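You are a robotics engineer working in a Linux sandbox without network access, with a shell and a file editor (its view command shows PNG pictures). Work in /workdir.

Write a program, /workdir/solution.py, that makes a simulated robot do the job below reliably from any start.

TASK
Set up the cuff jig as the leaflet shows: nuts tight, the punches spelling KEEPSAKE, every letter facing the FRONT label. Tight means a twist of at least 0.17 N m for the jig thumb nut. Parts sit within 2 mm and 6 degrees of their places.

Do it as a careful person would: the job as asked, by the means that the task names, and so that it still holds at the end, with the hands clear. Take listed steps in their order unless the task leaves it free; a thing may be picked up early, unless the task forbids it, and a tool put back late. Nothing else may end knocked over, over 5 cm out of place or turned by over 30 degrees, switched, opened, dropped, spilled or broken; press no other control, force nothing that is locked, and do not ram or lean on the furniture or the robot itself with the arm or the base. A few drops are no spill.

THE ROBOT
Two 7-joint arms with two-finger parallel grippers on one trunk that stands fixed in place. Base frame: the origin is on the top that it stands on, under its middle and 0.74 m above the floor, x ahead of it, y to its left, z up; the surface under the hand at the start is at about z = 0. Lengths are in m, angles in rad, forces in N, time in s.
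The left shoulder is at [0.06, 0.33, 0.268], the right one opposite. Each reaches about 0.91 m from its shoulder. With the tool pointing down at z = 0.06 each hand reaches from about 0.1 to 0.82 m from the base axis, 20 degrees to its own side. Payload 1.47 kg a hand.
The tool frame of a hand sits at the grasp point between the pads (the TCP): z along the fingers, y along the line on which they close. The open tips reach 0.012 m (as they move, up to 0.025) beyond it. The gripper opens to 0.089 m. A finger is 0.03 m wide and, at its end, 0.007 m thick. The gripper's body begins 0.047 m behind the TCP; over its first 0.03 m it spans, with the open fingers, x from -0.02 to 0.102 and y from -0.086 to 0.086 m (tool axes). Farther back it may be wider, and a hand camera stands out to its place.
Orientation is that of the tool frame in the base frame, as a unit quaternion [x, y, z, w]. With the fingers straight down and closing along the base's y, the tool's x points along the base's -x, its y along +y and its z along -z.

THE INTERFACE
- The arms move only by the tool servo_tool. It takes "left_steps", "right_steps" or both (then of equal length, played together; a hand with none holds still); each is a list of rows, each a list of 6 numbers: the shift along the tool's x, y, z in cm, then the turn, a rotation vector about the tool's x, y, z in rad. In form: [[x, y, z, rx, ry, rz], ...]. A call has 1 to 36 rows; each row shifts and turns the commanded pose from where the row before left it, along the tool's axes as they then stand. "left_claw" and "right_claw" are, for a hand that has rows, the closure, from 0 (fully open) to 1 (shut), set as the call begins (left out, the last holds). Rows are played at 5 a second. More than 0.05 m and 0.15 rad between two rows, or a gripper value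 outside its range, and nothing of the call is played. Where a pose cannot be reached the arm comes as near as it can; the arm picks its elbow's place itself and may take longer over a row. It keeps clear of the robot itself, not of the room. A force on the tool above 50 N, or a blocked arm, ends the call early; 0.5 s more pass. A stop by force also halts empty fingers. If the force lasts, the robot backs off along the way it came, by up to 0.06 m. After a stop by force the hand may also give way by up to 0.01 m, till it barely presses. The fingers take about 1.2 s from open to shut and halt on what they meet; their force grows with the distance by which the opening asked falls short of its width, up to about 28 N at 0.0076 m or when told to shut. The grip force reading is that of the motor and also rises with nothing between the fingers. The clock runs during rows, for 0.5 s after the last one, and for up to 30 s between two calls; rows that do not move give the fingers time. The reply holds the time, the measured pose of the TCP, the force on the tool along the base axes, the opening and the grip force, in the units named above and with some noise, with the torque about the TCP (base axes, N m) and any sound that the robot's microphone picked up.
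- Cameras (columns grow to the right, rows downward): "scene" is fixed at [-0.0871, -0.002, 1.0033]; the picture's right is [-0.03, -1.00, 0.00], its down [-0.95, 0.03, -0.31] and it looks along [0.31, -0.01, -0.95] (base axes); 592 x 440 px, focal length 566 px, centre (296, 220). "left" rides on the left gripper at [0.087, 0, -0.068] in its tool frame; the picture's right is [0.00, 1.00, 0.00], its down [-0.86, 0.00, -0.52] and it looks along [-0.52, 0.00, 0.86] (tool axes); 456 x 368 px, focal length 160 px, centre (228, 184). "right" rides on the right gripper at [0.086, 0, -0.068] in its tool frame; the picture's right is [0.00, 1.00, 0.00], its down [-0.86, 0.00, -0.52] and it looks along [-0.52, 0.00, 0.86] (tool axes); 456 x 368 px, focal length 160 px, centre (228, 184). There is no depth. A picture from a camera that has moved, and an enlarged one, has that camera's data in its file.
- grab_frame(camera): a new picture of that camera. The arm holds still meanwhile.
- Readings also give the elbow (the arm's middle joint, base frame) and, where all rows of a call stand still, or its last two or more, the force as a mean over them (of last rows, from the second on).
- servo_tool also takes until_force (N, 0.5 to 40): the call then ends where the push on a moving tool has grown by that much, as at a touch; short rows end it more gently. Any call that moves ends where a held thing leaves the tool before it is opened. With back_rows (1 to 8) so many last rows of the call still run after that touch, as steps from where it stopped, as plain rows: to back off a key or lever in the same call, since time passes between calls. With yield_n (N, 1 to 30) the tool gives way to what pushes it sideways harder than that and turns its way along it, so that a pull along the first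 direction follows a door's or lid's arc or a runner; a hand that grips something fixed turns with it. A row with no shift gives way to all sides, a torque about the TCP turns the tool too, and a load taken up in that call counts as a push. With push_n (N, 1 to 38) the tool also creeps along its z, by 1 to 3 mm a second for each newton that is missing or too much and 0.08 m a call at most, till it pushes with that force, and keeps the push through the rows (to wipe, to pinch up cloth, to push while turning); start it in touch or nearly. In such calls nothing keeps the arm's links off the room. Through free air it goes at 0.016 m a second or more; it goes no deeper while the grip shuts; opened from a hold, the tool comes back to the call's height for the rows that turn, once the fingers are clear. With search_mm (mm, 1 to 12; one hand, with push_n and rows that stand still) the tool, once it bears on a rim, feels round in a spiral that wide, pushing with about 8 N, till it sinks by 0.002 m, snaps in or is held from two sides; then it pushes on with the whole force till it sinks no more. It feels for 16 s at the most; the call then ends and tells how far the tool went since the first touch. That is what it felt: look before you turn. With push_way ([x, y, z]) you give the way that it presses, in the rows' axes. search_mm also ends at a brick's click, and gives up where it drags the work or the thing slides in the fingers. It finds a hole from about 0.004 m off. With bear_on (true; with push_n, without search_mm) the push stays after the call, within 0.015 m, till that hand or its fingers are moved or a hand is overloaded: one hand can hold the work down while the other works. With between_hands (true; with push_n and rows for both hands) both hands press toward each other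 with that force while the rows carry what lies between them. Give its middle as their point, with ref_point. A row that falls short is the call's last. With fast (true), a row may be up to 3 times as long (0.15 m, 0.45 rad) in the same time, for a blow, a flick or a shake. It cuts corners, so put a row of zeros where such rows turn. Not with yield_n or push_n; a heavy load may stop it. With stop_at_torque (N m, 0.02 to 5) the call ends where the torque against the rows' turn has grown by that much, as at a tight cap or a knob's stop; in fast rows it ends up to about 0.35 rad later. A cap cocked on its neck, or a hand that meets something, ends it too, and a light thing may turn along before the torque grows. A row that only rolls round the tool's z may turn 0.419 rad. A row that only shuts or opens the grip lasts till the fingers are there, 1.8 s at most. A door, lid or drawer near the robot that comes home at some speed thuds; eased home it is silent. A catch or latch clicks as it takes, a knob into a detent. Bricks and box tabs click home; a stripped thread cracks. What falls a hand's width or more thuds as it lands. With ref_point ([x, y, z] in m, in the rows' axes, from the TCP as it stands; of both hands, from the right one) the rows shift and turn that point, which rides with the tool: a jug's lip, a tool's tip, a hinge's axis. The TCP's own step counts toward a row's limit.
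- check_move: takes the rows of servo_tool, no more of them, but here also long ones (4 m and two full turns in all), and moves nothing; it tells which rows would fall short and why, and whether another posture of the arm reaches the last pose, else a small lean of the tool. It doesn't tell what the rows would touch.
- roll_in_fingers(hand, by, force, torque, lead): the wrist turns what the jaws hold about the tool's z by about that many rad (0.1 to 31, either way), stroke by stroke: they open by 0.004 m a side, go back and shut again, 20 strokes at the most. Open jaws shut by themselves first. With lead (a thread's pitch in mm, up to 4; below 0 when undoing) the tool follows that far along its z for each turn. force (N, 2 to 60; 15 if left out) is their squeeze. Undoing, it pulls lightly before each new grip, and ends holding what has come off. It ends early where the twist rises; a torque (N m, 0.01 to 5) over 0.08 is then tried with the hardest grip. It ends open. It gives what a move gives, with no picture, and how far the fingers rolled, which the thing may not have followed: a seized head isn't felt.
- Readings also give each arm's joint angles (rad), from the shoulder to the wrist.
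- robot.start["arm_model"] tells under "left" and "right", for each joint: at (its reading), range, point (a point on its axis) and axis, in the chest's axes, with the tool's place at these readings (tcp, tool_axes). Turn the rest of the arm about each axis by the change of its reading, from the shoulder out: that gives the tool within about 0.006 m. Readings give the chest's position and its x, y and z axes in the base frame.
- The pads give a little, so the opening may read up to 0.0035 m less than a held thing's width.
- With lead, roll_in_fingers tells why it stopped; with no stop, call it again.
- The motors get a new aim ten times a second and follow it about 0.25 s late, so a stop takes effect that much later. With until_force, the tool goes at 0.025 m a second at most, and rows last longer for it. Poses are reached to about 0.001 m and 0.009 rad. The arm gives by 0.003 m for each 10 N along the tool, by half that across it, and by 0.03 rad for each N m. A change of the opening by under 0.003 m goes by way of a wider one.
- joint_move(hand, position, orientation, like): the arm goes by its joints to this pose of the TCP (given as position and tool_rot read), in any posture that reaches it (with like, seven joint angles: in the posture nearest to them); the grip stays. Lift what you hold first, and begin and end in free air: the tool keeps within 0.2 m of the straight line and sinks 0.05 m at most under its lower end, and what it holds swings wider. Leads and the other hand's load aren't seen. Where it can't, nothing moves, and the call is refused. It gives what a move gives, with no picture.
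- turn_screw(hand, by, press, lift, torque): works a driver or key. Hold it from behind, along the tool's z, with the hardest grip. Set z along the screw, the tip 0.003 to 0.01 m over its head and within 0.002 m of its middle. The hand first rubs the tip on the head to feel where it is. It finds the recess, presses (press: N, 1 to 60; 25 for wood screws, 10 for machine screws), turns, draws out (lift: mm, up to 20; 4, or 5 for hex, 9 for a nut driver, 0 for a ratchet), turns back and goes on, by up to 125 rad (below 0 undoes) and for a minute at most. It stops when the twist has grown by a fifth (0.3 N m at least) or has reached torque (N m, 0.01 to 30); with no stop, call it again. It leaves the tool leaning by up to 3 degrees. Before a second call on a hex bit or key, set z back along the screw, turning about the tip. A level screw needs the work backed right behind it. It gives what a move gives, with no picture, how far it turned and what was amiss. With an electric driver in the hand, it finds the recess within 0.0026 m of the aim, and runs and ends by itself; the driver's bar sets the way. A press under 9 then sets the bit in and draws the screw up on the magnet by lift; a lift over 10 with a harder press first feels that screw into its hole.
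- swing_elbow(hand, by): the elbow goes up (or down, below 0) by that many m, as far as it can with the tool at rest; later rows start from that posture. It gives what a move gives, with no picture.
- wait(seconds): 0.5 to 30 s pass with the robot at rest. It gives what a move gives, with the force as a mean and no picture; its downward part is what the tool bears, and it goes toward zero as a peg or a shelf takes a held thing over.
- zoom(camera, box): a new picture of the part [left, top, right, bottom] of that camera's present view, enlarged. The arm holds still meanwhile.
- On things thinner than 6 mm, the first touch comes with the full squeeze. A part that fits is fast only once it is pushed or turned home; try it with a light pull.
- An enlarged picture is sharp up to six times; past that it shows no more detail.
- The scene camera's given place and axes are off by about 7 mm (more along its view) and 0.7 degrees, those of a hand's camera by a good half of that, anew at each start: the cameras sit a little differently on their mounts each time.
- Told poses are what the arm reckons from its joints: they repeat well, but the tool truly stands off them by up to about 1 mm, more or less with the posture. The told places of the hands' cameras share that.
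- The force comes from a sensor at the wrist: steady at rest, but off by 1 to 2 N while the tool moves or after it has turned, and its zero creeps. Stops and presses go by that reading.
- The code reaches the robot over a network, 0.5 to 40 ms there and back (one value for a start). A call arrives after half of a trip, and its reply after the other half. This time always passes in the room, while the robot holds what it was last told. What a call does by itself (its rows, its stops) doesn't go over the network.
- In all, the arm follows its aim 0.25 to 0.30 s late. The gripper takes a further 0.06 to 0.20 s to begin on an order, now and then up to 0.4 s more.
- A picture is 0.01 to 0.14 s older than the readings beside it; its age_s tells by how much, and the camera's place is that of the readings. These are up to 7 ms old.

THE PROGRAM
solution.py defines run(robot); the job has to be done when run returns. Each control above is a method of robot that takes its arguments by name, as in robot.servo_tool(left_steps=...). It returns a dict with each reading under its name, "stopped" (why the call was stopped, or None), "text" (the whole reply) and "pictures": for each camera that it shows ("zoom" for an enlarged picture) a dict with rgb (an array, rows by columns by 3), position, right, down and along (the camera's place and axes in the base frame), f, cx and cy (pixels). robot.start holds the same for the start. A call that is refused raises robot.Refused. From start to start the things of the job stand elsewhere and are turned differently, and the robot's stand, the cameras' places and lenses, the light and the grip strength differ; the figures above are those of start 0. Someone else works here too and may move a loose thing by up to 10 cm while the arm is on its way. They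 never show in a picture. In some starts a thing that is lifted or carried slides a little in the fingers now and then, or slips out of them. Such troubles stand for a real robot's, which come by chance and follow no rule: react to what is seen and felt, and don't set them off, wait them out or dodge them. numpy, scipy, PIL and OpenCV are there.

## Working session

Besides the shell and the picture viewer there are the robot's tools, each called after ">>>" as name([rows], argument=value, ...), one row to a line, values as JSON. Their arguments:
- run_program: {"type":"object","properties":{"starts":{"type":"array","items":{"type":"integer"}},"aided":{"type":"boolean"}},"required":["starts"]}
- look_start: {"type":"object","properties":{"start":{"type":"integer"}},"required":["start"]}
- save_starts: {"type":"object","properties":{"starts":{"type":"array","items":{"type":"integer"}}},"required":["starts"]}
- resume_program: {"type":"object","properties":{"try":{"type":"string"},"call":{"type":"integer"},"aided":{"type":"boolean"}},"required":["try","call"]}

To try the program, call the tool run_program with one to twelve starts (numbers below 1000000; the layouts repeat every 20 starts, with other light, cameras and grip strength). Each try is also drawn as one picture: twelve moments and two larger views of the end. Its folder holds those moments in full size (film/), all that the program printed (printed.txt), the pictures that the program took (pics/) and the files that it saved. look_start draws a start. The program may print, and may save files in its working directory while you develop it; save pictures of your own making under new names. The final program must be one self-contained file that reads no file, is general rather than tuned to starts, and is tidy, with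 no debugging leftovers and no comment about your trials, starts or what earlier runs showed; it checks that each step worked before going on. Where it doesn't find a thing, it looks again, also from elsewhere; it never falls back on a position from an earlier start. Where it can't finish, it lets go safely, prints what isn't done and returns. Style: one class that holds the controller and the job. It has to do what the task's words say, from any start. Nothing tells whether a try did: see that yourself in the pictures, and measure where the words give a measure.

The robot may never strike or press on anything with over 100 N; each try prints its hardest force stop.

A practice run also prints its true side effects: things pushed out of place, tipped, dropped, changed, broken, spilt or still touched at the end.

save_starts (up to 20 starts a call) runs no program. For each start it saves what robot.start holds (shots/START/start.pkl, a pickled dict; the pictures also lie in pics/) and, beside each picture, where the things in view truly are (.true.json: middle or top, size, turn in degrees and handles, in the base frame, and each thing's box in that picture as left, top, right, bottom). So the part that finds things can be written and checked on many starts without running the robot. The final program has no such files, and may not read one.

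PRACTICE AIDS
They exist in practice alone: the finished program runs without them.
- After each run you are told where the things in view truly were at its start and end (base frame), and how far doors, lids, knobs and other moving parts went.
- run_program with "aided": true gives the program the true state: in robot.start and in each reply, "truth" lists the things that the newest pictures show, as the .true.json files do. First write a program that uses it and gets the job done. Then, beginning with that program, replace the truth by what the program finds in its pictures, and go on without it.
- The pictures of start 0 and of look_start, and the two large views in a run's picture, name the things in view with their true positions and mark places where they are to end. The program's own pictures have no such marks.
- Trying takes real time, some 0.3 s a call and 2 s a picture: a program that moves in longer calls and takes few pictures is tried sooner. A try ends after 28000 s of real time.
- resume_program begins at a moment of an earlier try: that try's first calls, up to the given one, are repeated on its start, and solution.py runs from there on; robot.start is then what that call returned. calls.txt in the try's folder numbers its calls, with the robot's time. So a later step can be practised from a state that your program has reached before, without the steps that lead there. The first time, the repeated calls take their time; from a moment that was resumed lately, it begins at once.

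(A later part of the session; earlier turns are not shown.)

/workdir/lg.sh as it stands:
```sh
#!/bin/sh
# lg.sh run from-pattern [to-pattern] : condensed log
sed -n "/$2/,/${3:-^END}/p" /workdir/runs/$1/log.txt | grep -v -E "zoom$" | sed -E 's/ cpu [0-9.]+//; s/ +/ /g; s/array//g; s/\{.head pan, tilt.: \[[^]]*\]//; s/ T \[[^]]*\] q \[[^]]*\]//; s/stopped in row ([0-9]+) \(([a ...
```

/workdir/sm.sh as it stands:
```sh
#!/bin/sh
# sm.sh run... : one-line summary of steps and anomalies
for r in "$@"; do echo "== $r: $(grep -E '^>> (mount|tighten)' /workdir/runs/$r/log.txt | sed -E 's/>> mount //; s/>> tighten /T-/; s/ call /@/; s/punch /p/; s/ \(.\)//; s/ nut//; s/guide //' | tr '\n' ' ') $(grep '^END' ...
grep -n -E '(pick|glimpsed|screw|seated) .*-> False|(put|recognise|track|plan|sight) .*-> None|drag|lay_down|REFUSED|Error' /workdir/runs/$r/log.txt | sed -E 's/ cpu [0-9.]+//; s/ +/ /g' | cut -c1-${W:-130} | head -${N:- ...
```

>>> run_program(starts=[23,30,35,37,39,43,48,51,45,42], aided=true)

```text
start 23: the program ran to its end; ended at 807 s after 403 calls; force stops 0; side effects: none; picture: runs/019_start23/film.png
truly, at the start (base frame, m): copper cuff blank middle [0.335, -0.12, 0.021], turned -90.0 degrees; blue guide bar middle [0.438, -0.333, 0.01], turned -89.0 degrees; cuff punch middle [0.26, 0.113, 0.047], turned -90.0 degrees; cuff punch middle [0.2, 0.147, 0.047], turned -90.0 degrees; cuff punch middle [0.26, 0.045, 0.047], turned -90.0 degrees; cuff punch middle [0.2, 0.079, 0.047], turned -90.0 degrees; cuff punch middle [0.26, 0.147, 0.047], turned -90.0 degrees; cuff punch middle [0.2, 0.113, 0.047], turned -90.0 degrees; cuff punch middle [0.2, 0.045, 0.047], turned -90.0 degrees; cuff punch middle [0.26, 0.079, 0.047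], turned -90.0 degrees; jig thumb nut middle [0.232, -0.266, 0.015], turned -105.0 degrees; jig thumb nut middle [0.218, -0.345, 0.015], turned 103.0 degrees; cuff jig leaflet middle [0.546, -0.118, 0.133], turned -89.0 degrees; grey work board middle [0.275, -0.12, 0.015], turned -90.0 degrees; cuff jig middle [0.2, -0.12, 0.042], turned -90.0 degrees
truly, at the end (base frame, m): copper cuff blank middle [0.2, -0.119, 0.036], turned 90.0 degrees; blue guide bar middle [0.2, -0.12, 0.052], turned 90.0 degrees; cuff punch middle [0.26, 0.113, 0.047], turned -90.0 degrees; cuff punch middle [0.2, 0.147, 0.047], turned -90.0 degrees; cuff punch middle [0.26, 0.045, 0.047], turned -90.0 degrees; cuff punch middle [0.2, 0.079, 0.047], turned -90.0 degrees; cuff punch middle [0.26, 0.147, 0.047], turned -90.0 degrees; cuff punch middle [0.2, 0.113, 0.047], turned -90.0 degrees; cuff punch middle [0.2, 0.045, 0.047], turned -90.0 degrees; cuff punch middle [0.26, 0.079, 0.047], turned -90.0 degrees; jig thumb nut middle [0.232, -0.266, 0.015], turned -105.0 degrees; jig thumb nut middle [0.218, -0.345, 0.015], turned 103.0 degrees; purple cloth middle [0.277, -0.573, 0.0], its own corners [[0.149, -0.443, 0.001], [0.145, -0.692, 0.001], [0.397, -0.699, 0.001], [0.401, -0.45, 0.002]], 100% lying open; cuff jig middle [0.2, -0.12, 0.042], turned -90.0 degrees; grey work board middle [0.275, -0.12, 0.015], turned -90.0 degrees
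Stopped: the jig was not found. Not done: mount guide bar, mount left nut, mount right nut, tighten left nut, tighten right nut, mount punch 1 (K), mount punch 2 (E), mount punch 3 (E), mount punch 4 (P), mount punch 5 (S), mount punch 6 (A), mount punch 7 (K), mount punch 8 (E)

start 30: the program ran to its end; ended at 1800 s after 855 calls; force stops 0; side effects: none; picture: runs/019_start30/film.png
truly, at the start (base frame, m): copper cuff blank middle [0.335, -0.12, 0.021], turned -90.0 degrees; blue guide bar middle [0.359, -0.371, 0.023], turned 79.0 degrees; cuff punch middle [0.26, 0.113, 0.047], turned -90.0 degrees; cuff punch middle [0.2, 0.147, 0.047], turned -90.0 degrees; cuff punch middle [0.26, 0.045, 0.047], turned -90.0 degrees; cuff punch middle [0.2, 0.079, 0.047], turned -90.0 degrees; cuff punch middle [0.26, 0.147, 0.047], turned -90.0 degrees; cuff punch middle [0.2, 0.113, 0.047], turned -90.0 degrees; cuff punch middle [0.2, 0.045, 0.047], turned -90.0 degrees; cuff punch middle [0.26, 0.079, 0.047], turned -90.0 degrees; jig thumb nut middle [0.235, -0.29, 0.015], turned -90.0 degrees; jig thumb nut middle [0.223, -0.368, 0.015], turned -51.0 degrees; cuff jig leaflet middle [0.548, -0.116, 0.133], turned -90.0 degrees; grey work board middle [0.275, -0.12, 0.015], turned -90.0 degrees; cuff jig middle [0.2, -0.12, 0.042], turned -90.0 degrees
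truly, at the end (base frame, m): copper cuff blank middle [0.201, -0.12, 0.036], turned 90.0 degrees; blue guide bar middle [0.2, -0.12, 0.052], turned 90.0 degrees; cuff punch middle [0.2, -0.155, 0.072], turned -90.0 degrees; cuff punch middle [0.09, 0.228, 0.005], turned 178.0 degrees; cuff punch middle [0.201, -0.085, 0.072], turned -90.0 degrees; cuff punch middle [0.2, -0.112, 0.072], turned -90.0 degrees; cuff punch middle [0.2, -0.126, 0.072], turned -90.0 degrees; cuff punch middle [0.2, -0.141, 0.072], turned -91.0 degrees; cuff punch middle [0.2, -0.07, 0.072], turned -90.0 degrees; cuff punch middle [0.201, -0.099, 0.072], turned -91.0 degrees; jig thumb nut middle [0.201, -0.028, 0.069], turned 143.0 degrees; jig thumb nut middle [0.2, -0.212, 0.069], turned -30.0 degrees; cuff jig leaflet middle [0.548, -0.116, 0.133], turned -90.0 degrees; grey work board middle [0.275, -0.12, 0.015], turned -90.0 degrees; cuff jig middle [0.201, -0.12, 0.042], turned -91.0 degrees
Stopped: the punch 8 (E) was not found. Not done: mount punch 8 (E)

start 35: the program ran to its end; ended at 1114 s after 480 calls; force stops 0; side effects: none; picture: runs/019_start35/film.png
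truly, at the start (base frame, m): copper cuff blank middle [0.335, -0.12, 0.021], turned -90.0 degrees; blue guide bar middle [0.408, -0.189, 0.024], turned 96.0 degrees; cuff punch middle [0.26, 0.113, 0.047], turned -90.0 degrees; cuff punch middle [0.2, 0.147, 0.047], turned -90.0 degrees; cuff punch middle [0.26, 0.045, 0.047], turned -90.0 degrees; cuff punch middle [0.2, 0.079, 0.047], turned -90.0 degrees; cuff punch middle [0.26, 0.147, 0.047], turned -90.0 degrees; cuff punch middle [0.2, 0.113, 0.047], turned -90.0 degrees; cuff punch middle [0.2, 0.045, 0.047], turned -90.0 degrees; cuff punch middle [0.26, 0.079, 0.047], turned -90.0 degrees; jig thumb nut middle [0.235, -0.29, 0.015], turned -90.0 degrees; jig thumb nut middle [0.235, -0.355, 0.015], turned -90.0 degrees; cuff jig leaflet middle [0.548, -0.139, 0.133], turned -89.0 degrees; grey work board middle [0.275, -0.12, 0.015], turned -90.0 degrees; cuff jig middle [0.2, -0.12, 0.042], turned -90.0 degrees
truly, at the end (base frame, m): copper cuff blank middle [0.2, -0.12, 0.036], turned 90.0 degrees; blue guide bar middle [0.2, -0.12, 0.052], turned 90.0 degrees; cuff punch middle [0.2, -0.155, 0.072], turned -90.0 degrees; cuff punch middle [0.2, -0.169, 0.072], turned -90.0 degrees; cuff punch middle [0.2, -0.085, 0.072], turned -90.0 degrees; cuff punch middle [0.2, -0.113, 0.072], turned -90.0 degrees; cuff punch middle [0.2, -0.127, 0.072], turned -90.0 degrees; cuff punch middle [0.2, -0.141, 0.072], turned -90.0 degrees; cuff punch middle [0.201, -0.071, 0.072], turned -90.0 degrees; cuff punch middle [0.2, -0.099, 0.072], turned -90.0 degrees; jig thumb nut middle [0.2, -0.212, 0.069], turned -73.0 degrees; jig thumb nut middle [0.2, -0.028, 0.069], turned 31.0 degrees; cuff jig middle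 [0.2, -0.12, 0.042], turned -90.0 degrees; grey work board middle [0.275, -0.12, 0.015], turned -90.0 degrees; cuff jig leaflet middle [0.548, -0.139, 0.133], turned -89.0 degrees

start 37: the program ran to its end; ended at 1026 s after 437 calls; force stops 0; side effects: none; picture: runs/019_start37/film.png
truly, at the start (base frame, m): copper cuff blank middle [0.335, -0.12, 0.021], turned -90.0 degrees; blue guide bar middle [0.337, -0.428, 0.017], turned 12.0 degrees; cuff punch middle [0.26, 0.113, 0.047], turned -90.0 degrees; cuff punch middle [0.2, 0.147, 0.047], turned -90.0 degrees; cuff punch middle [0.26, 0.045, 0.047], turned -90.0 degrees; cuff punch middle [0.2, 0.079, 0.047], turned -90.0 degrees; cuff punch middle [0.26, 0.147, 0.047], turned -90.0 degrees; cuff punch middle [0.2, 0.113, 0.047], turned -90.0 degrees; cuff punch middle [0.2, 0.045, 0.047], turned -90.0 degrees; cuff punch middle [0.26, 0.079, 0.047], turned -90.0 degrees; jig thumb nut middle [0.235, -0.29, 0.015], turned -90.0 degrees; jig thumb nut middle [0.235, -0.355, 0.015], turned -90.0 degrees; cuff jig leaflet middle [0.543, -0.096, 0.133], turned -88.0 degrees; grey work board middle [0.275, -0.12, 0.015], turned -90.0 degrees; cuff jig middle [0.2, -0.12, 0.042], turned -90.0 degrees
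truly, at the end (base frame, m): copper cuff blank middle [0.2, -0.12, 0.036], turned 90.0 degrees; blue guide bar middle [0.2, -0.12, 0.052], turned 90.0 degrees; cuff punch middle [0.2, -0.155, 0.072], turned -90.0 degrees; cuff punch middle [0.2, -0.169, 0.072], turned -91.0 degrees; cuff punch middle [0.2, -0.085, 0.072], turned -90.0 degrees; cuff punch middle [0.2, -0.113, 0.072], turned -90.0 degrees; cuff punch middle [0.2, -0.127, 0.072], turned -90.0 degrees; cuff punch middle [0.2, -0.141, 0.072], turned -90.0 degrees; cuff punch middle [0.2, -0.071, 0.072], turned -90.0 degrees; cuff punch middle [0.2, -0.099, 0.072], turned -90.0 degrees; jig thumb nut middle [0.2, -0.028, 0.069], turned 165.0 degrees; jig thumb nut middle [0.2, -0.212, 0.069], turned -94.0 degrees; cuff jig middle [0.2, -0.12, 0.042], turned -90.0 degrees; grey work board middle [0.275, -0.12, 0.015], turned -90.0 degrees; cuff jig leaflet middle [0.543, -0.096, 0.133], turned -88.0 degrees

start 39: the program ran to its end; ended at 1039 s after 451 calls; force stops 0; side effects: none; picture: runs/019_start39/film.png
truly, at the start (base frame, m): copper cuff blank middle [0.335, -0.12, 0.021], turned -90.0 degrees; blue guide bar middle [0.342, -0.304, 0.023], turned 47.0 degrees; cuff punch middle [0.26, 0.113, 0.047], turned -90.0 degrees; cuff punch middle [0.2, 0.147, 0.047], turned -90.0 degrees; cuff punch middle [0.26, 0.045, 0.047], turned -90.0 degrees; cuff punch middle [0.2, 0.079, 0.047], turned -90.0 degrees; cuff punch middle [0.26, 0.147, 0.047], turned -90.0 degrees; cuff punch middle [0.2, 0.113, 0.047], turned -90.0 degrees; cuff punch middle [0.2, 0.045, 0.047], turned -90.0 degrees; cuff punch middle [0.26, 0.079, 0.047], turned -90.0 degrees; jig thumb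 nut middle [0.235, -0.29, 0.015], turned -90.0 degrees; jig thumb nut middle [0.235, -0.355, 0.015], turned -90.0 degrees; cuff jig leaflet middle [0.543, -0.11, 0.133], turned -90.0 degrees; grey work board middle [0.275, -0.12, 0.015], turned -90.0 degrees; cuff jig middle [0.2, -0.12, 0.042], turned -90.0 degrees
truly, at the end (base frame, m): copper cuff blank middle [0.199, -0.119, 0.036], turned -90.0 degrees; blue guide bar middle [0.2, -0.119, 0.052], turned 90.0 degrees; cuff punch middle [0.2, -0.154, 0.072], turned -91.0 degrees; cuff punch middle [0.2, -0.168, 0.072], turned -90.0 degrees; cuff punch middle [0.2, -0.084, 0.072], turned -91.0 degrees; cuff punch middle [0.2, -0.112, 0.072], turned -90.0 degrees; cuff punch middle [0.2, -0.126, 0.072], turned -90.0 degrees; cuff punch middle [0.199, -0.14, 0.072], turned -90.0 degrees; cuff punch middle [0.2, -0.071, 0.072], turned -90.0 degrees; cuff punch middle [0.2, -0.098, 0.072], turned -90.0 degrees; jig thumb nut middle [0.2, -0.028, 0.069], turned 18.0 degrees; jig thumb nut middle [0.199, -0.212, 0.069], turned -69.0 degrees; cuff jig middle [0.2, -0.12, 0.042], turned -90.0 degrees; grey work board middle [0.275, -0.12, 0.015], turned -90.0 degrees; cuff jig leaflet middle [0.543, -0.11, 0.133], turned -90.0 degrees

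start 43: the program ran to its end; ended at 887 s after 442 calls; force stops 0; side effects: none; picture: runs/019_start43/film.png
truly, at the start (base frame, m): copper cuff blank middle [0.335, -0.12, 0.021], turned -90.0 degrees; blue guide bar middle [0.438, -0.333, 0.01], turned -89.0 degrees; cuff punch middle [0.26, 0.113, 0.047], turned -90.0 degrees; cuff punch middle [0.2, 0.147, 0.047], turned -90.0 degrees; cuff punch middle [0.26, 0.045, 0.047], turned -90.0 degrees; cuff punch middle [0.2, 0.079, 0.047], turned -90.0 degrees; cuff punch middle [0.26, 0.147, 0.047], turned -90.0 degrees; cuff punch middle [0.2, 0.113, 0.047], turned -90.0 degrees; cuff punch middle [0.2, 0.045, 0.047], turned -90.0 degrees; cuff punch middle [0.26, 0.079, 0.047], turned -90.0 degrees; jig thumb nut middle [0.232, -0.266, 0.015], turned -105.0 degrees; jig thumb nut middle [0.218, -0.345, 0.015], turned 103.0 degrees; cuff jig leaflet middle [0.546, -0.118, 0.133], turned -89.0 degrees; grey work board middle [0.275, -0.12, 0.015], turned -90.0 degrees; cuff jig middle [0.2, -0.12, 0.042], turned -90.0 degrees
truly, at the end (base frame, m): copper cuff blank middle [0.205, -0.12, 0.036], turned -93.0 degrees; blue guide bar middle [0.205, -0.12, 0.052], turned 87.0 degrees; cuff punch middle [0.26, 0.113, 0.047], turned -90.0 degrees; cuff punch middle [0.2, 0.147, 0.047], turned -90.0 degrees; cuff punch middle [0.26, 0.045, 0.047], turned -90.0 degrees; cuff punch middle [0.2, 0.079, 0.047], turned -90.0 degrees; cuff punch middle [0.26, 0.147, 0.047], turned -90.0 degrees; cuff punch middle [0.2, 0.113, 0.047], turned -90.0 degrees; cuff punch middle [0.2, 0.045, 0.047], turned -90.0 degrees; cuff punch middle [0.26, 0.079, 0.047], turned -90.0 degrees; jig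 thumb nut middle [0.232, -0.266, 0.015], turned -105.0 degrees; jig thumb nut middle [0.218, -0.345, 0.015], turned 103.0 degrees; purple cloth middle [0.277, -0.573, 0.0], its own corners [[0.149, -0.443, 0.001], [0.145, -0.692, 0.001], [0.397, -0.699, 0.001], [0.401, -0.45, 0.002]], 100% lying open; cuff jig middle [0.205, -0.12, 0.042], turned -93.0 degrees; grey work board middle [0.275, -0.12, 0.015], turned -90.0 degrees
Stopped: the jig was not found. Not done: mount guide bar, mount left nut, mount right nut, tighten left nut, tighten right nut, mount punch 1 (K), mount punch 2 (E), mount punch 3 (E), mount punch 4 (P), mount punch 5 (S), mount punch 6 (A), mount punch 7 (K), mount punch 8 (E)

start 48: the program ran to its end; ended at 1017 s after 419 calls; force stops 0; side effects: none; picture: runs/019_start48/film.png
truly, at the start (base frame, m): copper cuff blank middle [0.385, -0.12, 0.021], turned -90.0 degrees; blue guide bar middle [0.396, -0.401, 0.022], turned -113.0 degrees; cuff punch middle [0.31, 0.113, 0.047], turned -90.0 degrees; cuff punch middle [0.25, 0.147, 0.047], turned -90.0 degrees; cuff punch middle [0.31, 0.045, 0.047], turned -90.0 degrees; cuff punch middle [0.25, 0.079, 0.047], turned -90.0 degrees; cuff punch middle [0.31, 0.147, 0.047], turned -90.0 degrees; cuff punch middle [0.25, 0.113, 0.047], turned -90.0 degrees; cuff punch middle [0.25, 0.045, 0.047], turned -90.0 degrees; cuff punch middle [0.31, 0.079, 0.047], turned -90.0 degrees; jig thumb nut middle [0.302, -0.26, 0.015], turned 143.0 degrees; jig thumb nut middle [0.29, -0.329, 0.015], turned 168.0 degrees; cuff jig leaflet middle [0.6, -0.108, 0.133], turned -90.0 degrees; grey work board middle [0.325, -0.12, 0.015], turned -90.0 degrees; cuff jig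 middle [0.25, -0.12, 0.042], turned -90.0 degrees
truly, at the end (base frame, m): copper cuff blank middle [0.25, -0.12, 0.036], turned 90.0 degrees; blue guide bar middle [0.249, -0.12, 0.052], turned -90.0 degrees; cuff punch middle [0.249, -0.155, 0.072], turned -90.0 degrees; cuff punch middle [0.249, -0.169, 0.072], turned -91.0 degrees; cuff punch middle [0.249, -0.085, 0.072], turned -90.0 degrees; cuff punch middle [0.249, -0.113, 0.072], turned -91.0 degrees; cuff punch middle [0.249, -0.128, 0.072], turned -90.0 degrees; cuff punch middle [0.249, -0.141, 0.072], turned -90.0 degrees; cuff punch middle [0.249, -0.071, 0.072], turned -90.0 degrees; cuff punch middle [0.249, -0.099, 0.072], turned -90.0 degrees; jig thumb nut middle [0.249, -0.212, 0.069], turned 108.0 degrees; jig thumb nut middle [0.249, -0.028, 0.069], turned -114.0 degrees; cuff jig middle [0.249, -0.12, 0.042], turned -90.0 degrees; grey work board middle [0.325, -0.12, 0.015], turned -90.0 degrees; cuff jig leaflet middle [0.6, -0.108, 0.133], turned -90.0 degrees

start 51: the program ran to its end; ended at 1010 s after 439 calls; force stops 0; side effects: none; picture: runs/019_start51/film.png
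truly, at the start (base frame, m): copper cuff blank middle [0.435, -0.07, 0.021], turned -90.0 degrees; blue guide bar middle [0.481, -0.295, 0.025], turned -111.0 degrees; cuff punch middle [0.36, 0.163, 0.047], turned -90.0 degrees; cuff punch middle [0.3, 0.197, 0.047], turned -90.0 degrees; cuff punch middle [0.36, 0.095, 0.047], turned -90.0 degrees; cuff punch middle [0.3, 0.129, 0.047], turned -90.0 degrees; cuff punch middle [0.36, 0.197, 0.047], turned -90.0 degrees; cuff punch middle [0.3, 0.163, 0.047], turned -90.0 degrees; cuff punch middle [0.3, 0.095, 0.047], turned -90.0 degrees; cuff punch middle [0.36, 0.129, 0.047], turned -90.0 degrees; jig thumb nut middle [0.345, -0.248, 0.015], turned -36.0 degrees; jig thumb nut middle [0.335, -0.305, 0.015], turned -90.0 degrees; cuff jig middle [0.3, -0.07, 0.042], turned -90.0 degrees; grey work board middle [0.375, -0.07, 0.015], turned -90.0 degrees; cuff jig leaflet middle [0.642, -0.07, 0.133], turned -90.0 degrees
truly, at the end (base frame, m): copper cuff blank middle [0.3, -0.071, 0.036], turned 90.0 degrees; blue guide bar middle [0.3, -0.07, 0.052], turned -90.0 degrees; cuff punch middle [0.3, -0.105, 0.072], turned -89.0 degrees; cuff punch middle [0.3, -0.119, 0.072], turned -90.0 degrees; cuff punch middle [0.3, -0.035, 0.072], turned -90.0 degrees; cuff punch middle [0.3, -0.063, 0.072], turned -90.0 degrees; cuff punch middle [0.301, -0.077, 0.072], turned -90.0 degrees; cuff punch middle [0.3, -0.091, 0.072], turned -90.0 degrees; cuff punch middle [0.301, -0.021, 0.072], turned -90.0 degrees; cuff punch middle [0.3, -0.049, 0.072], turned -90.0 degrees; jig thumb nut middle [0.3, -0.163, 0.069], turned -14.0 degrees; jig thumb nut middle [0.3, 0.021, 0.069], turned 34.0 degrees; cuff jig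 middle [0.3, -0.071, 0.042], turned -90.0 degrees; grey work board middle [0.375, -0.07, 0.015], turned -90.0 degrees; cuff jig leaflet middle [0.642, -0.07, 0.133], turned -90.0 degrees

start 45: the program ran to its end; ended at 1130 s after 478 calls; force stops 0; side effects: none; picture: runs/019_start45/film.png
truly, at the start (base frame, m): copper cuff blank middle [0.335, -0.07, 0.021], turned -90.0 degrees; blue guide bar middle [0.355, -0.317, 0.022], turned -68.0 degrees; cuff punch middle [0.26, 0.163, 0.047], turned -90.0 degrees; cuff punch middle [0.2, 0.197, 0.047], turned -90.0 degrees; cuff punch middle [0.26, 0.095, 0.047], turned -90.0 degrees; cuff punch middle [0.2, 0.129, 0.047], turned -90.0 degrees; cuff punch middle [0.26, 0.197, 0.047], turned -90.0 degrees; cuff punch middle [0.2, 0.163, 0.047], turned -90.0 degrees; cuff punch middle [0.2, 0.095, 0.047], turned -90.0 degrees; cuff punch middle [0.26, 0.129, 0.047], turned -90.0 degrees; jig thumb nut middle [0.248, -0.212, 0.015], turned 152.0 degrees; jig thumb nut middle [0.235, -0.305, 0.015], turned -90.0 degrees; cuff jig leaflet middle [0.548, -0.032, 0.133], turned -91.0 degrees; grey work board middle [0.275, -0.07, 0.015], turned -90.0 degrees; cuff jig middle [0.2, -0.07, 0.042], turned -90.0 degrees
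truly, at the end (base frame, m): copper cuff blank middle [0.2, -0.07, 0.036], turned 90.0 degrees; blue guide bar middle [0.2, -0.07, 0.052], turned 90.0 degrees; cuff punch middle [0.2, -0.106, 0.072], turned -90.0 degrees; cuff punch middle [0.2, -0.119, 0.072], turned -90.0 degrees; cuff punch middle [0.2, -0.035, 0.072], turned -90.0 degrees; cuff punch middle [0.2, -0.063, 0.072], turned -90.0 degrees; cuff punch middle [0.2, -0.077, 0.072], turned -90.0 degrees; cuff punch middle [0.2, -0.092, 0.072], turned -90.0 degrees; cuff punch middle [0.2, -0.021, 0.072], turned -90.0 degrees; cuff punch middle [0.2, -0.049, 0.072], turned -90.0 degrees; jig thumb nut middle [0.2, 0.022, 0.069], turned 135.0 degrees; jig thumb nut middle [0.199, -0.162, 0.069], turned -105.0 degrees; cuff jig middle [0.2, -0.07, 0.042], turned -90.0 degrees; grey work board middle [0.275, -0.07, 0.015], turned -90.0 degrees; cuff jig leaflet middle [0.548, -0.032, 0.133], turned -91.0 degrees

start 42: the program ran to its end; ended at 1062 s after 449 calls; force stops 0; side effects: none; picture: runs/019_start42/film.png
truly, at the start (base frame, m): copper cuff blank middle [0.335, -0.12, 0.021], turned -90.0 degrees; blue guide bar middle [0.352, -0.399, 0.018], turned -90.0 degrees; cuff punch middle [0.26, 0.113, 0.047], turned -90.0 degrees; cuff punch middle [0.2, 0.147, 0.047], turned -90.0 degrees; cuff punch middle [0.26, 0.045, 0.047], turned -90.0 degrees; cuff punch middle [0.2, 0.079, 0.047], turned -90.0 degrees; cuff punch middle [0.26, 0.147, 0.047], turned -90.0 degrees; cuff punch middle [0.2, 0.113, 0.047], turned -90.0 degrees; cuff punch middle [0.2, 0.045, 0.047], turned -90.0 degrees; cuff punch middle [0.26, 0.079, 0.047], turned -90.0 degrees; jig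 thumb nut middle [0.221, -0.291, 0.015], turned -64.0 degrees; jig thumb nut middle [0.235, -0.355, 0.015], turned -90.0 degrees; cuff jig leaflet middle [0.536, -0.105, 0.133], turned -91.0 degrees; grey work board middle [0.275, -0.12, 0.015], turned -90.0 degrees; cuff jig middle [0.2, -0.12, 0.042], turned -90.0 degrees
truly, at the end (base frame, m): copper cuff blank middle [0.198, -0.122, 0.036], turned 91.0 degrees; blue guide bar middle [0.199, -0.121, 0.052], turned 91.0 degrees; cuff punch middle [0.199, -0.156, 0.072], turned -89.0 degrees; cuff punch middle [0.199, -0.171, 0.072], turned -89.0 degrees; cuff punch middle [0.198, -0.087, 0.072], turned -89.0 degrees; cuff punch middle [0.199, -0.114, 0.072], turned -89.0 degrees; cuff punch middle [0.199, -0.128, 0.072], turned -89.0 degrees; cuff punch middle [0.199, -0.142, 0.072], turned -89.0 degrees; cuff punch middle [0.198, -0.072, 0.072], turned -90.0 degrees; cuff punch middle [0.198, -0.1, 0.072], turned -89.0 degrees; jig thumb nut middle [0.2, -0.214, 0.069], turned -59.0 degrees; jig thumb nut middle [0.197, -0.03, 0.069], turned -122.0 degrees; cuff jig middle [0.198, -0.122, 0.042], turned -89.0 degrees; grey work board middle [0.275, -0.12, 0.015], turned -90.0 degrees; cuff jig leaflet middle [0.536, -0.105, 0.133], turned -91.0 degrees
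```

```bash
cd /workdir; ./sm.sh $(ls runs | grep 019_)
```

```text
== 019_start23: blank@74 bar@105  END 807.2 [('guide bar', False), ('left nut', False), ('righ
190: seated guide bar -> False [ 0.3 0.1 -0.1 -180. -0.2 -0.1]
200: recognise jig -> None 
213: recognise jig -> None 
221: recognise jig -> None 
229: recognise jig -> None 
241: recognise jig -> None 
248: recognise jig -> None 
255: recognise jig -> None 
267: recognise jig -> None 
274: recognise jig -> None 
281: recognise jig -> None 
293: recognise jig -> None 
== 019_start30: blank@71 blank@97 blank@113 blank@129 blank@156 blank@184 bar@215 bar@228 left@262 right@289 T-left@315 T-right@354 p1@397 p2@422 p3@439 p4@463 p5@480 p6@497 p7@515 p8@533  END 1799.8 [('punch 8 (E)', False)] [np.True_, np.True_]
104: put blank -> None 
126: seated blank -> False [-28. 106.5 -27.2 0.1 -0.1 44.2]
140: pick blank -> False 
150: seated blank -> False [-28. 106.5 -27.1 0.1 -0.2 44.2]
164: pick blank -> False 
174: seated blank -> False [-28.3 106.7 -26.4 0.1 -0.2 44.2]
192: put blank -> None 
214: seated blank -> False [-30.3 104.3 -27.2 0. -0.1 44.2]
233: put blank -> None 
255: seated blank -> False [-32. 103.9 -27.6 0.1 -0.2 42.2]
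307: pick guide bar -> False 
324: seated guide bar -> False [250.2 159.4 -29.7 26.9 -2.6 -11.1]
== 019_start35: blank@79 bar@110 left@144 right@170 T-left@196 T-right@235 p1@275 p2@301 p3@318 p3@352 p4@375 p5@391 p6@411 p7@428 p8@445  END 1114.0 [] [np.True_, np.True_]
89: recognise blank -> None 
490: put punch 3 (E) -> None 
493: seated punch 3 (E) -> False [-177.8 59.1 -42.9 0. -0.1 -0.4]
528: seated punch 3 (E) -> False [-177.7 62.1 -24.1 -8.9 -0.2 -0.1]
561: glimpsed punch 3 (E) -> False 
== 019_start37: blank@72 bar@103 left@136 right@164 T-left@190 T-right@229 p1@268 p2@294 p3@311 p4@329 p5@346 p6@363 p7@380 p8@404  END 1026.0 [] [np.True_, np.True_]
641: glimpsed punch 7 (K) -> False 
== 019_start39: blank@73 bar@103 left@133 right@159 T-left@185 T-right@224 p1@266 p2@293 p3@317 p4@340 p5@356 p6@374 p7@392 p8@418  END 1039.2 [] [np.True_, np.True_]
464: glimpsed punch 2 (E) -> False 
508: glimpsed punch 3 (E) -> False 
661: glimpsed punch 7 (K) -> False 
== 019_start42: blank@72 bar@103 left@133 right@177 T-left@204 T-right@243 p1@285 p2@310 p3@327 p4@345 p5@364 p6@381 p7@398 p8@415  END 1061.6 [] [np.True_, np.True_]
231: seated left nut -> False [ 2. -3. -0.8 -0. -0. -169.7]
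== 019_start43: blank@80 blank@112 bar@142  END 887.1 [('guide bar', False), ('left nut', False), ('righ
90: recognise blank -> None 
119: put blank -> None 
120: plan blank -> None 
123: lay_down -> None 
146: seated blank -> False [175.6 115. -27. -0. -0. -0.2]
244: seated guide bar -> False [ -0.1 4.7 0. -179.9 4.6 0. ]
254: recognise jig -> None 
267: recognise jig -> None 
275: recognise jig -> None 
282: recognise jig -> None 
293: recognise jig -> None 
302: recognise jig -> None 
== 019_start45: blank@67 bar@104 left@141 right@168 T-left@194 T-right@232 p1@269 p2@294 p3@319 p4@342 p5@358 p6@375 p7@392 p8@409 p8@445  END 1129.5 [] [np.True_, np.True_]
469: glimpsed punch 2 (E) -> False 
513: glimpsed punch 3 (E) -> False 
680: put punch 8 (E) -> None 
683: seated punch 8 (E) -> False [-307.3 4.3 -43.8 0.2 -0.2 0.2]
734: seated punch 8 (E) -> False [-316.2 0.5 -24.5 0.2 -0.1 -0.4]
== 019_start48: blank@73 bar@104 left@140 right@166 T-left@192 T-right@229 p1@256 p2@272 p3@289 p4@307 p5@324 p6@344 p7@361 p8@385  END 1017.0 [] [np.True_, np.True_]
74: recognise right nut -> None 
619: glimpsed punch 7 (K) -> False 
== 019_start51: blank@72 bar@104 left@141 right@168 T-left@195 T-right@233 p1@260 p2@277 p3@301 p4@328 p5@351 p6@368 p7@385 p8@404  END 1010.4 [] [np.True_, np.True_]
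445: glimpsed punch 2 (E) -> False 
493: glimpsed punch 3 (E) -> False 
537: glimpsed punch 4 (P) -> False 
```

```bash
cd /workdir && ./lg.sh 019_start23 'locate guide bar' 'locate left nut' | cut -c1-150 | head -14; echo ...; ./lg.sh 019_start23 'mount guide' | grep -v -E ' joint |settle|servo' | cut -c1-170 | head -24; grep -h "recognise guide bar" runs/01[69]*/log.txt | grep -o "'chamfer', [-0-9.]*" | cut -d' ' -f2 | tr '\n' ' '; echo; ./lg.sh 019_start43 'mount blank call 80' 'locate blank' | grep -v -E ' joint |settle' | cut -c1-170 | head -30
```

```text
>> locate guide bar call 35
 . 36 servo r t 64.2 [229.3 95.5 249.2 8.1 -0.1 0.2] w 88.7 F [0.2, -0.1, -0.1] 
 . 37 joint r t 69.7 [ 439.3 -333.9 249.6 59.4 -0.1 0.1] w 88.7 F [0.0, -0.9, -0.2] 
 . 39 joint r t 72.8 [ 439.9 -334.2 248.2 179.7 0. 0.1] w 88.7 F [-0.1, -1.9, -0.2] 
 . 41 servo r t 73.7 [ 439.3 -334.1 251.6 179.5 0. 0.1] w 88.7 F [-0.1, -1.6, -0.4] 
 . 42 joint r t 76.8 [ 439.5 -334.5 252.5 -60.5 0. 0.3] w 88.7 F [-0.1, -0.7, -0.1] 
 recognise guide bar -> [ 439.2 -333.4 9. 4.3 -4.4 -88.8] [('chamfer', 0.0), 0.8, 0.39, 0.64] ERR [ 1.2 -0.4 -1. ] tilt 180/5.6
 . 44 servo r t 79.9 [ 439.5 -334.3 266. -60.7 -0. 0.2] w 88.7 F [-0.2, -0.7, 0.1] 
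 . 45 joint r t 85.5 [ 439.2 -333.2 266.1 59.4 15. -0.1] w 88.7 F [0.0, -0.8, -0.5] 
 . 47 joint r t 88.9 [ 438.9 -333.3 239.1 179.4 15.1 -0.1] w 88.7 F [0.2, -2.1, -0.5] 
 . 49 joint r t 92.4 [ 439.4 -333.2 210.9 -60.7 14.9 -0.1] w 88.7 F [0.2, -1.1, 0.0] 
 recognise guide bar -> [ 439.1 -333.4 9. 4.2 -4.3 -88.8] [('chamfer', 0.0), 0.86, 0.4, 0.49] ERR [ 1.1 -0.4 -1. ] tilt 180/5.4
>> locate left nut call 50
>> locate guide bar call 128
...
>> mount guide bar call 105
 plan guide bar -> ('grasp', ([ 20. , -0. , 27.8, -180. , 0. , 0. ]), 'jig', ([ 0., 0., 44., 0., 0., 180.])) 
 track guide bar -> [ 439. -332.4 9.1 4.2 -4.3 -88.8] [0.88] ERR [ 1. 0.6 -0.9] tilt 180/5.4
 pick guide bar -> True 
 carry guide bar -> None 
 track jig -> [ 199.9 -120.3 8.3 -0. -0. -89.9] [1.0] ERR [-0.1 -0.3 -0.2] tilt 0/0.0
 sight guide bar -> [2] slid [ 0. -0. 0.4 -0. 0.3 0. ] ERR [-0.1 -0.4 -0.3] tilt 178/0.4
 track jig -> [ 199.6 -120.4 8.2 -0. -0. -89.9] [1.0] ERR [-0.4 -0.4 -0.3] tilt 0/0.0
 sight guide bar -> [2] slid [ 0.2 -0. 0.2 -0. 0.2 0. ] ERR [-0.1 0.1 -0.3] tilt 179/0.3
 lower [ 199.6 -100.5 80.3 127.1 127.2 -0.2] -> 0.17534017381169065 
 put guide bar -> [ 199.6 -120.4 52.2 -0. 0. 90.1] 
>> locate guide bar call 128
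 recognise guide bar -> [ 199.8 -120.4 52.1 -0. -0. -89.7] [('chamfer', 0.0), 0.85, 0.35] ERR [-0.2 -0.4 0.1] tilt 180/0.0
 recognise guide bar -> [ 199.8 -120.4 52.2 127.5 -127. 0.1] [('chamfer', -90.5), 0.88, 0.36] ERR [-0.2 -0.4 0.2] tilt 180/179.9
 seated guide bar -> False [ 0.3 0.1 -0.1 -180. -0.2 -0.1]
>> review call 138
>> locate jig call 139
 recognise jig -> None 
 recognise jig -> None 
 recognise jig -> None 
 recognise jig -> None 
 recognise jig -> None 
 recognise jig -> None 
 recognise jig -> None 
0.0 0.0 0.0 95.0 0.0 -100.5 0.0 96.5 0.0 83.5 0.0 -120.5 0.0 84.5 0.0 -183.0 0.0 67.0 0.0 -102.5 0.0 -72.0 0.0 132.5 0.0 -87.5 0.0 119.0 0.0 -87.5 0.0 -126.0 0.0 -111.0 0.0 -90.5 0.0 0.0 0.0 -90.5 0.0 -129.0 0.0 -155.5 0.0 69.5 0.0 121.0 0.0 85.5 0.0 128.0 0.0 84.5 0.0 153.5 0.0 -90.5 0.0 148.0 0.0 -69.5 0.0 0.0 0.0 0.0 -64.5 0.0 -121.5 0.0 117.0 0.0 -133.5 0.0 -140.0 0.0 162.5 0.0 132.5 
>> mount blank call 80
 plan blank -> ('grasp', ([ -5.9, 0. , 27.6, -177.3, 0. , 31.3]), 'jig', ([ 0., 0., 28., 0., 0., 180.])) 
 . 82 servo r t 164.3 [ 335. -113.7 80.2 90.1 -20. -0. ] w 25.2 F [0.5, -0.7, -0.2] 
 . 83 servo r t 165.1 [ 335. -113.7 80.2 90.1 -20. -0. ] w 25.2 F [0.4, -0.7, 0.0] 
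 track blank -> [ 334.7 -119.2 20.6 -0.1 -0.1 -90. ] [0.88] ERR [-0.3 0.8 -0.4] tilt 0/0.1
 . 86 servo r t 165.9 [ 334.7 -112.4 71. 90.1 -19.7 0.2] w 25.2 F [0.4, -0.5, 0.1] 
 . 87 servo r t 167.9 [ 334.4 -113.1 46.3 90.1 -19.7 0.2] w 25.2 F [-0.1, 0.2, -0.2] 
 . 88 servo r t 169.9 [ 334.4 -113.1 46.3 90.1 -20.1 -0.1] w 16.0 F [-0.1, 0.3, 0.4] 
 pick blank -> True 
 . 89 servo r t 170.7 [ 333.8 -113.7 53.7 90.1 -20.1 -0.1] w 16.0 F [-0.1, 0.0, -0.5] 
 . 90 servo r t 178.5 [ 200.6 -124.9 122.4 -90.2 -20. -0. ] w 16.0 F [0.3, 0.2, -0.8] 
 . 91 servo r t 179.7 [ 200.4 -125.5 80.1 -89.9 -20.2 -0. ] w 16.0 F [0.0, 0.1, -0.5] 
 carry blank -> None 
 track jig -> [ 199.3 -119.6 7.5 -0. -0. -89.9] [0.84] ERR [-0.7 0.4 -1. ] tilt 0/0.0
 sight blank -> [2] slid [ 0.1 -0. 0.1 -0. 0.2 -0.1] ERR [-0.6 -0.7 -0.8] tilt 0/0.0
 put blank -> None 
 plan blank -> None 
 . 94 servo r t 185.4 [ 314.8 -301.7 121.4 -90.4 -20. 0.3] w 16.0 F [0.0, -0.2, -0.6] 
 . 95 servo r t 190.7 [ 314.4 -302.9 36.6 -90.3 -20. 0.2] w 16.0 F [-0.4, 0.0, 1.0] TOUCH 24
 lay_down -> None 
 . 96 servo r t 191.6 [ 314.4 -302.8 36.6 -90.2 -20.5 0. ] w 25.2 F [0.1, 0.0, 0.2] 
 . 97 servo r t 192.8 [ 314.8 -303.3 71.6 -90.2 -20.4 0.1] w 24.9 F [0.5, 0.3, 0.3] 
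 . 98 servo r t 194.6 [ 314.9 -303.3 71.4 -90.2 -20.4 0. ] w 88.8 F [0.0, 0.3, -0.2] 
>> locate blank call 98
```

```bash
cd /workdir && ./sm.sh 013_start3 | cut -c1-200; grep -h "plan blank" runs/01[469]*/log.txt | sed -E 's/ cpu.*//; s/ +/ /g; s/array//g' | sort | uniq -c; ./lg.sh 019_start30 'mount blank call 71' 'mount guide bar call 228' | grep -v -E ' joint |settle|track jig|carry|review|locate jig|recognise jig|w 88' | cut -c1-150 | head -100
```

```text
== 013_start3: blank@71 bar@101 bar@159 bar@196 bar@232 bar@270 bar@308 left@351 right@401 T-left@427 T-right@464  END 893.3 [('punch 1 (K)', False), ('punch 2 (E)', False), (
212: seated guide bar -> False [ -0.5 0.4 0.2 180. 0.2 -0.2]
223: seated guide bar -> False [ -0.4 0.4 -0.3 -180. -0.1 0.2]
276: seated guide bar -> False [-212.9 149.2 61.5 -69.5 -69.1 -69.5]
328: seated guide bar -> False [193.8 107.6 61.7 69.3 -69.3 69.3]
382: seated guide bar -> False [-142.3 148.9 61.9 -100.5 -42.2 -100.5]
436: seated guide bar -> False [193.5 107.2 61.6 101.3 -41.2 101.3]
      3  plan blank -> ('grasp', ([ -25.9, 0. , 27.6, -0. , -160. , -0. ]), 'jig', ([ 0., 0., 28., 0., 0., 180.])) 
      1  plan blank -> ('grasp', ([ -5.9, 0. , 27.6, -0. , -160. , -0. ]), 'jig', ([ 0., 0., 28., 0., 0., 0.])) 
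     19  plan blank -> ('grasp', ([ -5.9, 0. , 27.6, -177.3, 0. , 31.3]), 'jig', ([ 0., 0., 28., 0., 0., 180.])) 
      1  plan blank -> ('grasp', ([ 14.1, 0. , 27.6, -177.3, 0. , 31.3]), 'jig', ([ 0., 0., 28., 0., 0., 180.])) 
      1  plan blank -> ('grasp', ([ 5.9, -0. , 27.6, 177.3, -0. , 31.3]), 'jig', ([ 0., 0., 28., 0., 0., 180.])) 
      6  plan blank -> ('grasp', ([ 5.9, 0. , 27.6, 0. , 160. , 0. ]), 'jig', ([ 0., 0., 28., 0., 0., 0.])) 
      5  plan blank -> None 
>> mount blank call 71
 plan blank -> ('grasp', ([ -5.9, 0. , 27.6, -177.3, 0. , 31.3]), 'jig', ([ 0., 0., 28., 0., 0., 180.])) 
 . 73 servo r t 157.4 [ 334.7 -114.2 80.2 90. -20. 0.2] w 24.9 F [2.0, 1.4, 0.8] 
 . 74 servo r t 158.1 [ 334.8 -114.8 80.4 90.3 -19.7 -0.4] w 24.9 F [2.2, 1.1, 0.5] 
 track blank -> [ 334.5 -119.8 20.9 -0.1 -0.1 -90. ] [0.88] ERR [-0.5 0.2 -0.1] tilt 0/0.1
 . 77 servo r t 159.0 [ 334.3 -113.1 71.8 89.5 -19.9 0.3] w 24.9 F [1.8, 1.2, 0.8] 
 . 78 servo r t 160.9 [ 334.6 -114.7 46.8 89.8 -20.3 -0.2] w 24.9 F [-0.1, -0.1, 0.1] 
 . 79 servo r t 162.7 [ 334.6 -114.8 46.8 89.8 -20.1 -0.2] w 16.0 F [-0.1, -0.3, 0.2] 
 pick blank -> True 
 . 80 servo r t 163.4 [ 333.9 -114.6 54.1 89.8 -20.1 -0. ] w 16.0 F [0.0, 0.2, -0.5] 
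 . 81 servo r t 167.0 [270.8 -85.4 122.5 147.2 -14.2 -5. ] w 0.0 F [0.1, 0.2, 0.1] stopped in row 16 (right hand): the held thing left the tool; the c
 put blank -> None 
 . 82 servo r t 168.4 [270.9 -85.7 122.7 147.2 -14.4 -5. ] w 24.9 F [0.2, 0.7, 0.0] 
 . 83 servo r t 169.5 [269.2 -87.8 157.6 147.2 -14.3 -5. ] w 24.9 F [0.6, 0.2, 0.2] 
>> locate blank call 84
 recognise blank -> [306.3 -92.2 9.1 -0.1 -0.1 -45.8] [0.74, 0.75, 0.75, 0.74, 0.75] ERR [-0.7 -0.2 0.1] tilt 0/0.2
 seated blank -> False [-28. 106.5 -27.2 0.1 -0.1 44.2]
>> mount blank call 97
 plan blank -> ('grasp', ([ -5.9, 0. , 27.6, -177.3, 0. , 31.3]), 'jig', ([ 0., 0., 28., 0., 0., 180.])) 
 . 99 servo r t 201.5 [302.2 -87.5 117.5 134.3 -20.1 0.1] w 24.9 F [0.3, 0.1, 0.1] 
 . 100 servo r t 202.8 [302.1 -88.4 68.1 134. -19.6 -0.2] w 24.9 F [0.7, 0.2, 0.3] 
 track blank -> [306.3 -91.7 9.1 -0.1 -0.1 -45.6] [0.91] ERR [-0.7 0.3 0.1] tilt 0/0.2
 . 103 servo r t 203.7 [302. -87.3 59.7 134.4 -19.7 0.3] w 24.9 F [0.6, 0.5, 0.3] 
 . 104 servo r t 205.2 [302.3 -87.6 48.9 134.4 -19.7 0.3] w 24.4 F [-0.3, -0.7, 0.8] TOUCH 5
 . 105 servo r t 206.0 [302.4 -87.5 48.9 134.3 -19.7 0.3] w 24.9 F [-0.2, -0.1, 0.5] 
 . 106 servo r t 207.2 [302.4 -88.2 83.5 134.4 -20. -0.1] w 24.9 F [0.3, 0.0, 0.1] 
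 pick blank -> False 
>> locate blank call 107
 recognise blank -> [306.3 -92.2 9.2 -0.1 -0.2 -45.7] [0.85, 0.85, 0.85, 0.85, 0.85] ERR [-0.7 -0.2 0.2] tilt 0/0.2
 seated blank -> False [-28. 106.5 -27.1 0.1 -0.2 44.2]
>> mount blank call 113
 plan blank -> ('grasp', ([ 14.1, 0. , 27.6, -177.3, 0. , 31.3]), 'jig', ([ 0., 0., 28., 0., 0., 180.])) 
 . 115 servo r t 224.8 [ 316.3 -102.1 69.1 134.4 -20. -0.1] w 24.9 F [-0.2, -0.1, 0.0] 
 . 116 servo r t 225.6 [ 316.2 -101.9 69.1 134.2 -19.5 0.1] w 24.9 F [0.1, -0.2, -0.1] 
 track blank -> [306.3 -91.5 9.2 -0.1 -0.2 -45.8] [0.93] ERR [-0.7 0.5 0.2] tilt 0/0.2
 . 119 servo r t 226.4 [ 315.6 -102.1 59.1 134.2 -19.5 0.1] w 24.9 F [0.3, -0.2, 0.2] 
 . 120 servo r t 228.1 [ 314.9 -101.6 42.2 133.9 -20.2 -0. ] w 24.9 F [-0.8, -0.7, 0.9] TOUCH 6
 . 121 servo r t 228.9 [ 315.4 -101.4 42.2 133.8 -20. 0. ] w 24.4 F [-0.7, -0.7, 0.7] 
 . 122 servo r t 230.0 [ 316.2 -102. 77.8 133.9 -20. -0.1] w 24.9 F [-0.3, 0.2, -0.4] 
 pick blank -> False 
>> locate blank call 123
 recognise blank -> [306.5 -91.9 9.9 -0.1 -0.2 -45.8] [0.74, 0.74, 0.74, 0.74, 0.74] ERR [-0.5 0.1 0.9] tilt 0/0.2
 seated blank -> False [-28.3 106.7 -26.4 0.1 -0.2 44.2]
>> mount blank call 129
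 plan blank -> ('grasp', ([ -25.9, 0. , 27.6, -0. , -160. , -0. ]), 'jig', ([ 0., 0., 28., 0., 0., 180.])) 
 . 131 servo r t 244.2 [288.3 -73.6 72.3 -45.8 19.8 -0.1] w 24.9 F [-1.3, -0.5, -0.6] 
 . 132 servo r t 245.0 [289. -73.1 69.3 -45.9 20. -0.1] w 24.9 F [-1.4, -0.8, -0.6] 
 track blank -> [306.6 -92.5 9.9 -0.1 -0.2 -45.8] [1.0] ERR [-0.4 -0.5 0.9] tilt 0/0.2
 . 135 servo r t 245.8 [287.8 -73.9 60.2 -45.7 19.3 0.2] w 24.9 F [-1.3, -1.0, -0.6] 
 . 136 servo r t 247.8 [289. -73.8 36.8 -45.9 20. 0.2] w 24.9 F [-0.4, -0.4, 2.4] 
 . 137 servo r t 249.3 [289.1 -73.5 36.8 -45.9 19.7 0.2] w 25.2 F [-0.9, -3.0, 6.5] 
 . 138 servo r t 251.3 [289.3 -73.5 36.9 -45.9 20. 0.2] w 16.0 F [-0.3, 0.1, 5.2] 
 pick blank -> True 
 . 139 servo r t 252.1 [288.4 -74. 42.9 -45.8 20.1 0.2] w 16.0 F [0.2, 0.1, -0.3] 
 . 140 servo r t 253.9 [283.5 -73.5 116.7 -52.3 19.2 -3.2] w 0.0 F [0.1, 0.2, 0.2] stopped in row 7 (right hand): the held thing left the tool; the co
 put blank -> None 
 . 141 servo r t 255.1 [283.4 -73.4 116.6 -52.4 19.2 -3.2] w 24.9 F [0.0, 0.2, -0.1] 
 . 142 servo r t 256.2 [284.4 -73.2 151.6 -52.4 19.1 -3. ] w 24.9 F [0.2, 0.2, -0.1] 
>> locate blank call 143
 recognise blank -> [304.2 -89.8 9.1 -0. -0.1 -45.8] [0.82, 0.82, 0.82, 0.82, 0.82] ERR [-0.8 0.2 0.1] tilt 0/0.1
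 seated blank -> False [-30.3 104.3 -27.2 0. -0.1 44.2]
>> mount blank call 156
 plan blank -> ('grasp', ([ -25.9, 0. , 27.6, -0. , -160. , -0. ]), 'jig', ([ 0., 0., 28., 0., 0., 180.])) 
 . 158 servo r t 287.9 [286.5 -71.2 117.2 -46. 20. -0.3] w 25.2 F [0.0, 0.1, -0.1] 
 . 159 servo r t 289.0 [286.2 -71. 68.8 -45.8 19.9 -0. ] w 25.2 F [-0.1, -0.2, 0.0] 
 track blank -> [304.4 -90.1 9.1 -0. -0.1 -45.8] [1.0] ERR [-0.6 -0.1 0.1] tilt 0/0.1
 . 162 servo r t 289.9 [285.3 -71.2 59.8 -45.8 19.9 0.1] w 25.2 F [-0.5, 0.0, -0.5] 
 . 163 servo r t 290.6 [287. -71.8 58.7 -45.8 19.8 0.1] w 25.2 F [0.0, -0.1, -0.1] 
 . 164 servo r t 292.6 [286.2 -71.8 36.8 -45.8 19.8 0.1] w 25.2 F [0.1, -0.2, 0.6] TOUCH 6
 . 165 servo r t 294.2 [286.3 -71.6 36.8 -45.9 19.8 0. ] w 25.5 F [-0.4, -2.8, 3.7] 
 . 166 servo r t 296.2 [286.7 -70.8 36.8 -45.5 20. 0.3] w 16.0 F [-0.2, -0.3, 5.5] 
 pick blank -> True 
 . 167 servo r t 296.9 [285.8 -70.9 43.4 -45.5 20. 0.3] w 16.0 F [0.0, 0.1, -0.4] 
 . 168 servo r t 299.0 [275.7 -72.1 117. -59.8 17.8 -6.4] w 0.0 F [0.3, 0.4, 0.1] stopped in row 8 (right hand): the held thing left the tool; the com
 put blank -> None 
 . 169 servo r t 300.4 [275.7 -72.1 117. -59.8 17.8 -6.4] w 24.9 F [0.3, 0.4, 0.2] 
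 . 170 servo r t 301.6 [279.3 -70. 152.1 -59.8 17.8 -6.4] w 24.9 F [0.3, 0.4, -0.1] 
>> locate blank call 171
 recognise blank -> [303.7 -88.1 8.7 -0.1 -0.2 -47.8] [0.77, 0.76, 0.76, 0.76, 0.76] ERR [-0.3 -0.1 -0.3] tilt 0/0.2
 seated blank -> False [-32. 103.9 -27.6 0.1 -0.2 42.2]
>> mount blank call 184
 plan blank -> ('grasp', ([ -25.9, 0. , 27.6, -0. , -160. , -0. ]), 'jig', ([ 0., 0., 28., 0., 0., 180.])) 
 . 186 servo r t 333.9 [286. -69. 117.3 -47.8 19.8 -0.1] w 24.9 F [-0.1, 0.1, 0.0] 
 . 187 servo r t 335.0 [286.6 -68.9 68. -47.8 19.8 -0.2] w 24.9 F [0.2, 0.4, -0.1] 
 track blank -> [304.1 -88.3 8.7 -0.1 -0.2 -47.8] [1.0] ERR [ 0.1 -0.3 -0.3] tilt 0/0.2
 . 190 servo r t 335.9 [286.6 -68.7 59.3 -47.6 19.7 0.4] w 24.9 F [-0.1, 0.3, -0.1] 
 . 191 servo r t 338.1 [286.8 -68.8 36.7 -47.7 19.8 0.1] w 24.9 F [-0.1, -0.1, 0.6] TOUCH 7
 . 192 servo r t 339.6 [286.8 -68.6 36.6 -47.8 19.7 -0.1] w 25.2 F [-0.9, -2.6, 5.9] 
 . 193 servo r t 341.6 [286.8 -67.9 36.8 -47.9 20. 0.2] w 16.0 F [-0.1, -0.3, 5.3] 
 pick blank -> True 
 . 194 servo r t 342.3 [285.5 -68.4 43.2 -47.9 20.1 0.1] w 16.0 F [0.1, 0.0, -0.6] 
 . 195 servo r t 350.1 [ 200.8 -125.2 117.5 136.4 5. 15.2] w 16.0 F [0.9, 1.0, -0.2] 
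 . 196 servo r t 352.7 [ 200.4 -145.4 82.9 90.3 20.5 0.1] w 16.0 F [0.3, 0.6, -0.2] 
 sight blank -> [2] slid [-1.1 -0. 3.5 0. 0.1 -0. ] ERR [ 0.2 0. -2.9] tilt 3/0.6
 . 199 servo r t 354.7 [ 199.5 -145.9 75.7 90.4 19.8 -0. ] w 16.0 F [0.6, 0.6, -0.1] 
 sight blank -> [2] slid [ 0.9 -0. 0. 0. -0. -0. ] ERR [-0.7 -2. -2.5] tilt 3/0.1
 . 202 servo r t 356.8 [ 200.2 -144.7 76.1 90.4 19.8 -0. ] w 16.0 F [0.6, 0.5, -0.5] 
 . 203 servo r t 357.6 [ 199.1 -145.2 75.5 90.4 19.9 -0.1] w 16.0 F [0.3, 0.8, 0.2] 
 . 204 servo r t 358.3 [ 199.8 -144.5 75.4 89.8 19.8 0. ] w 16.0 F [0.6, 0.6, -0.4] 
 . 205 servo r t 359.1 [ 199.8 -144.5 75.3 90.4 19.9 -0.1] w 16.0 F [0.6, 0.3, -0.2] 
```

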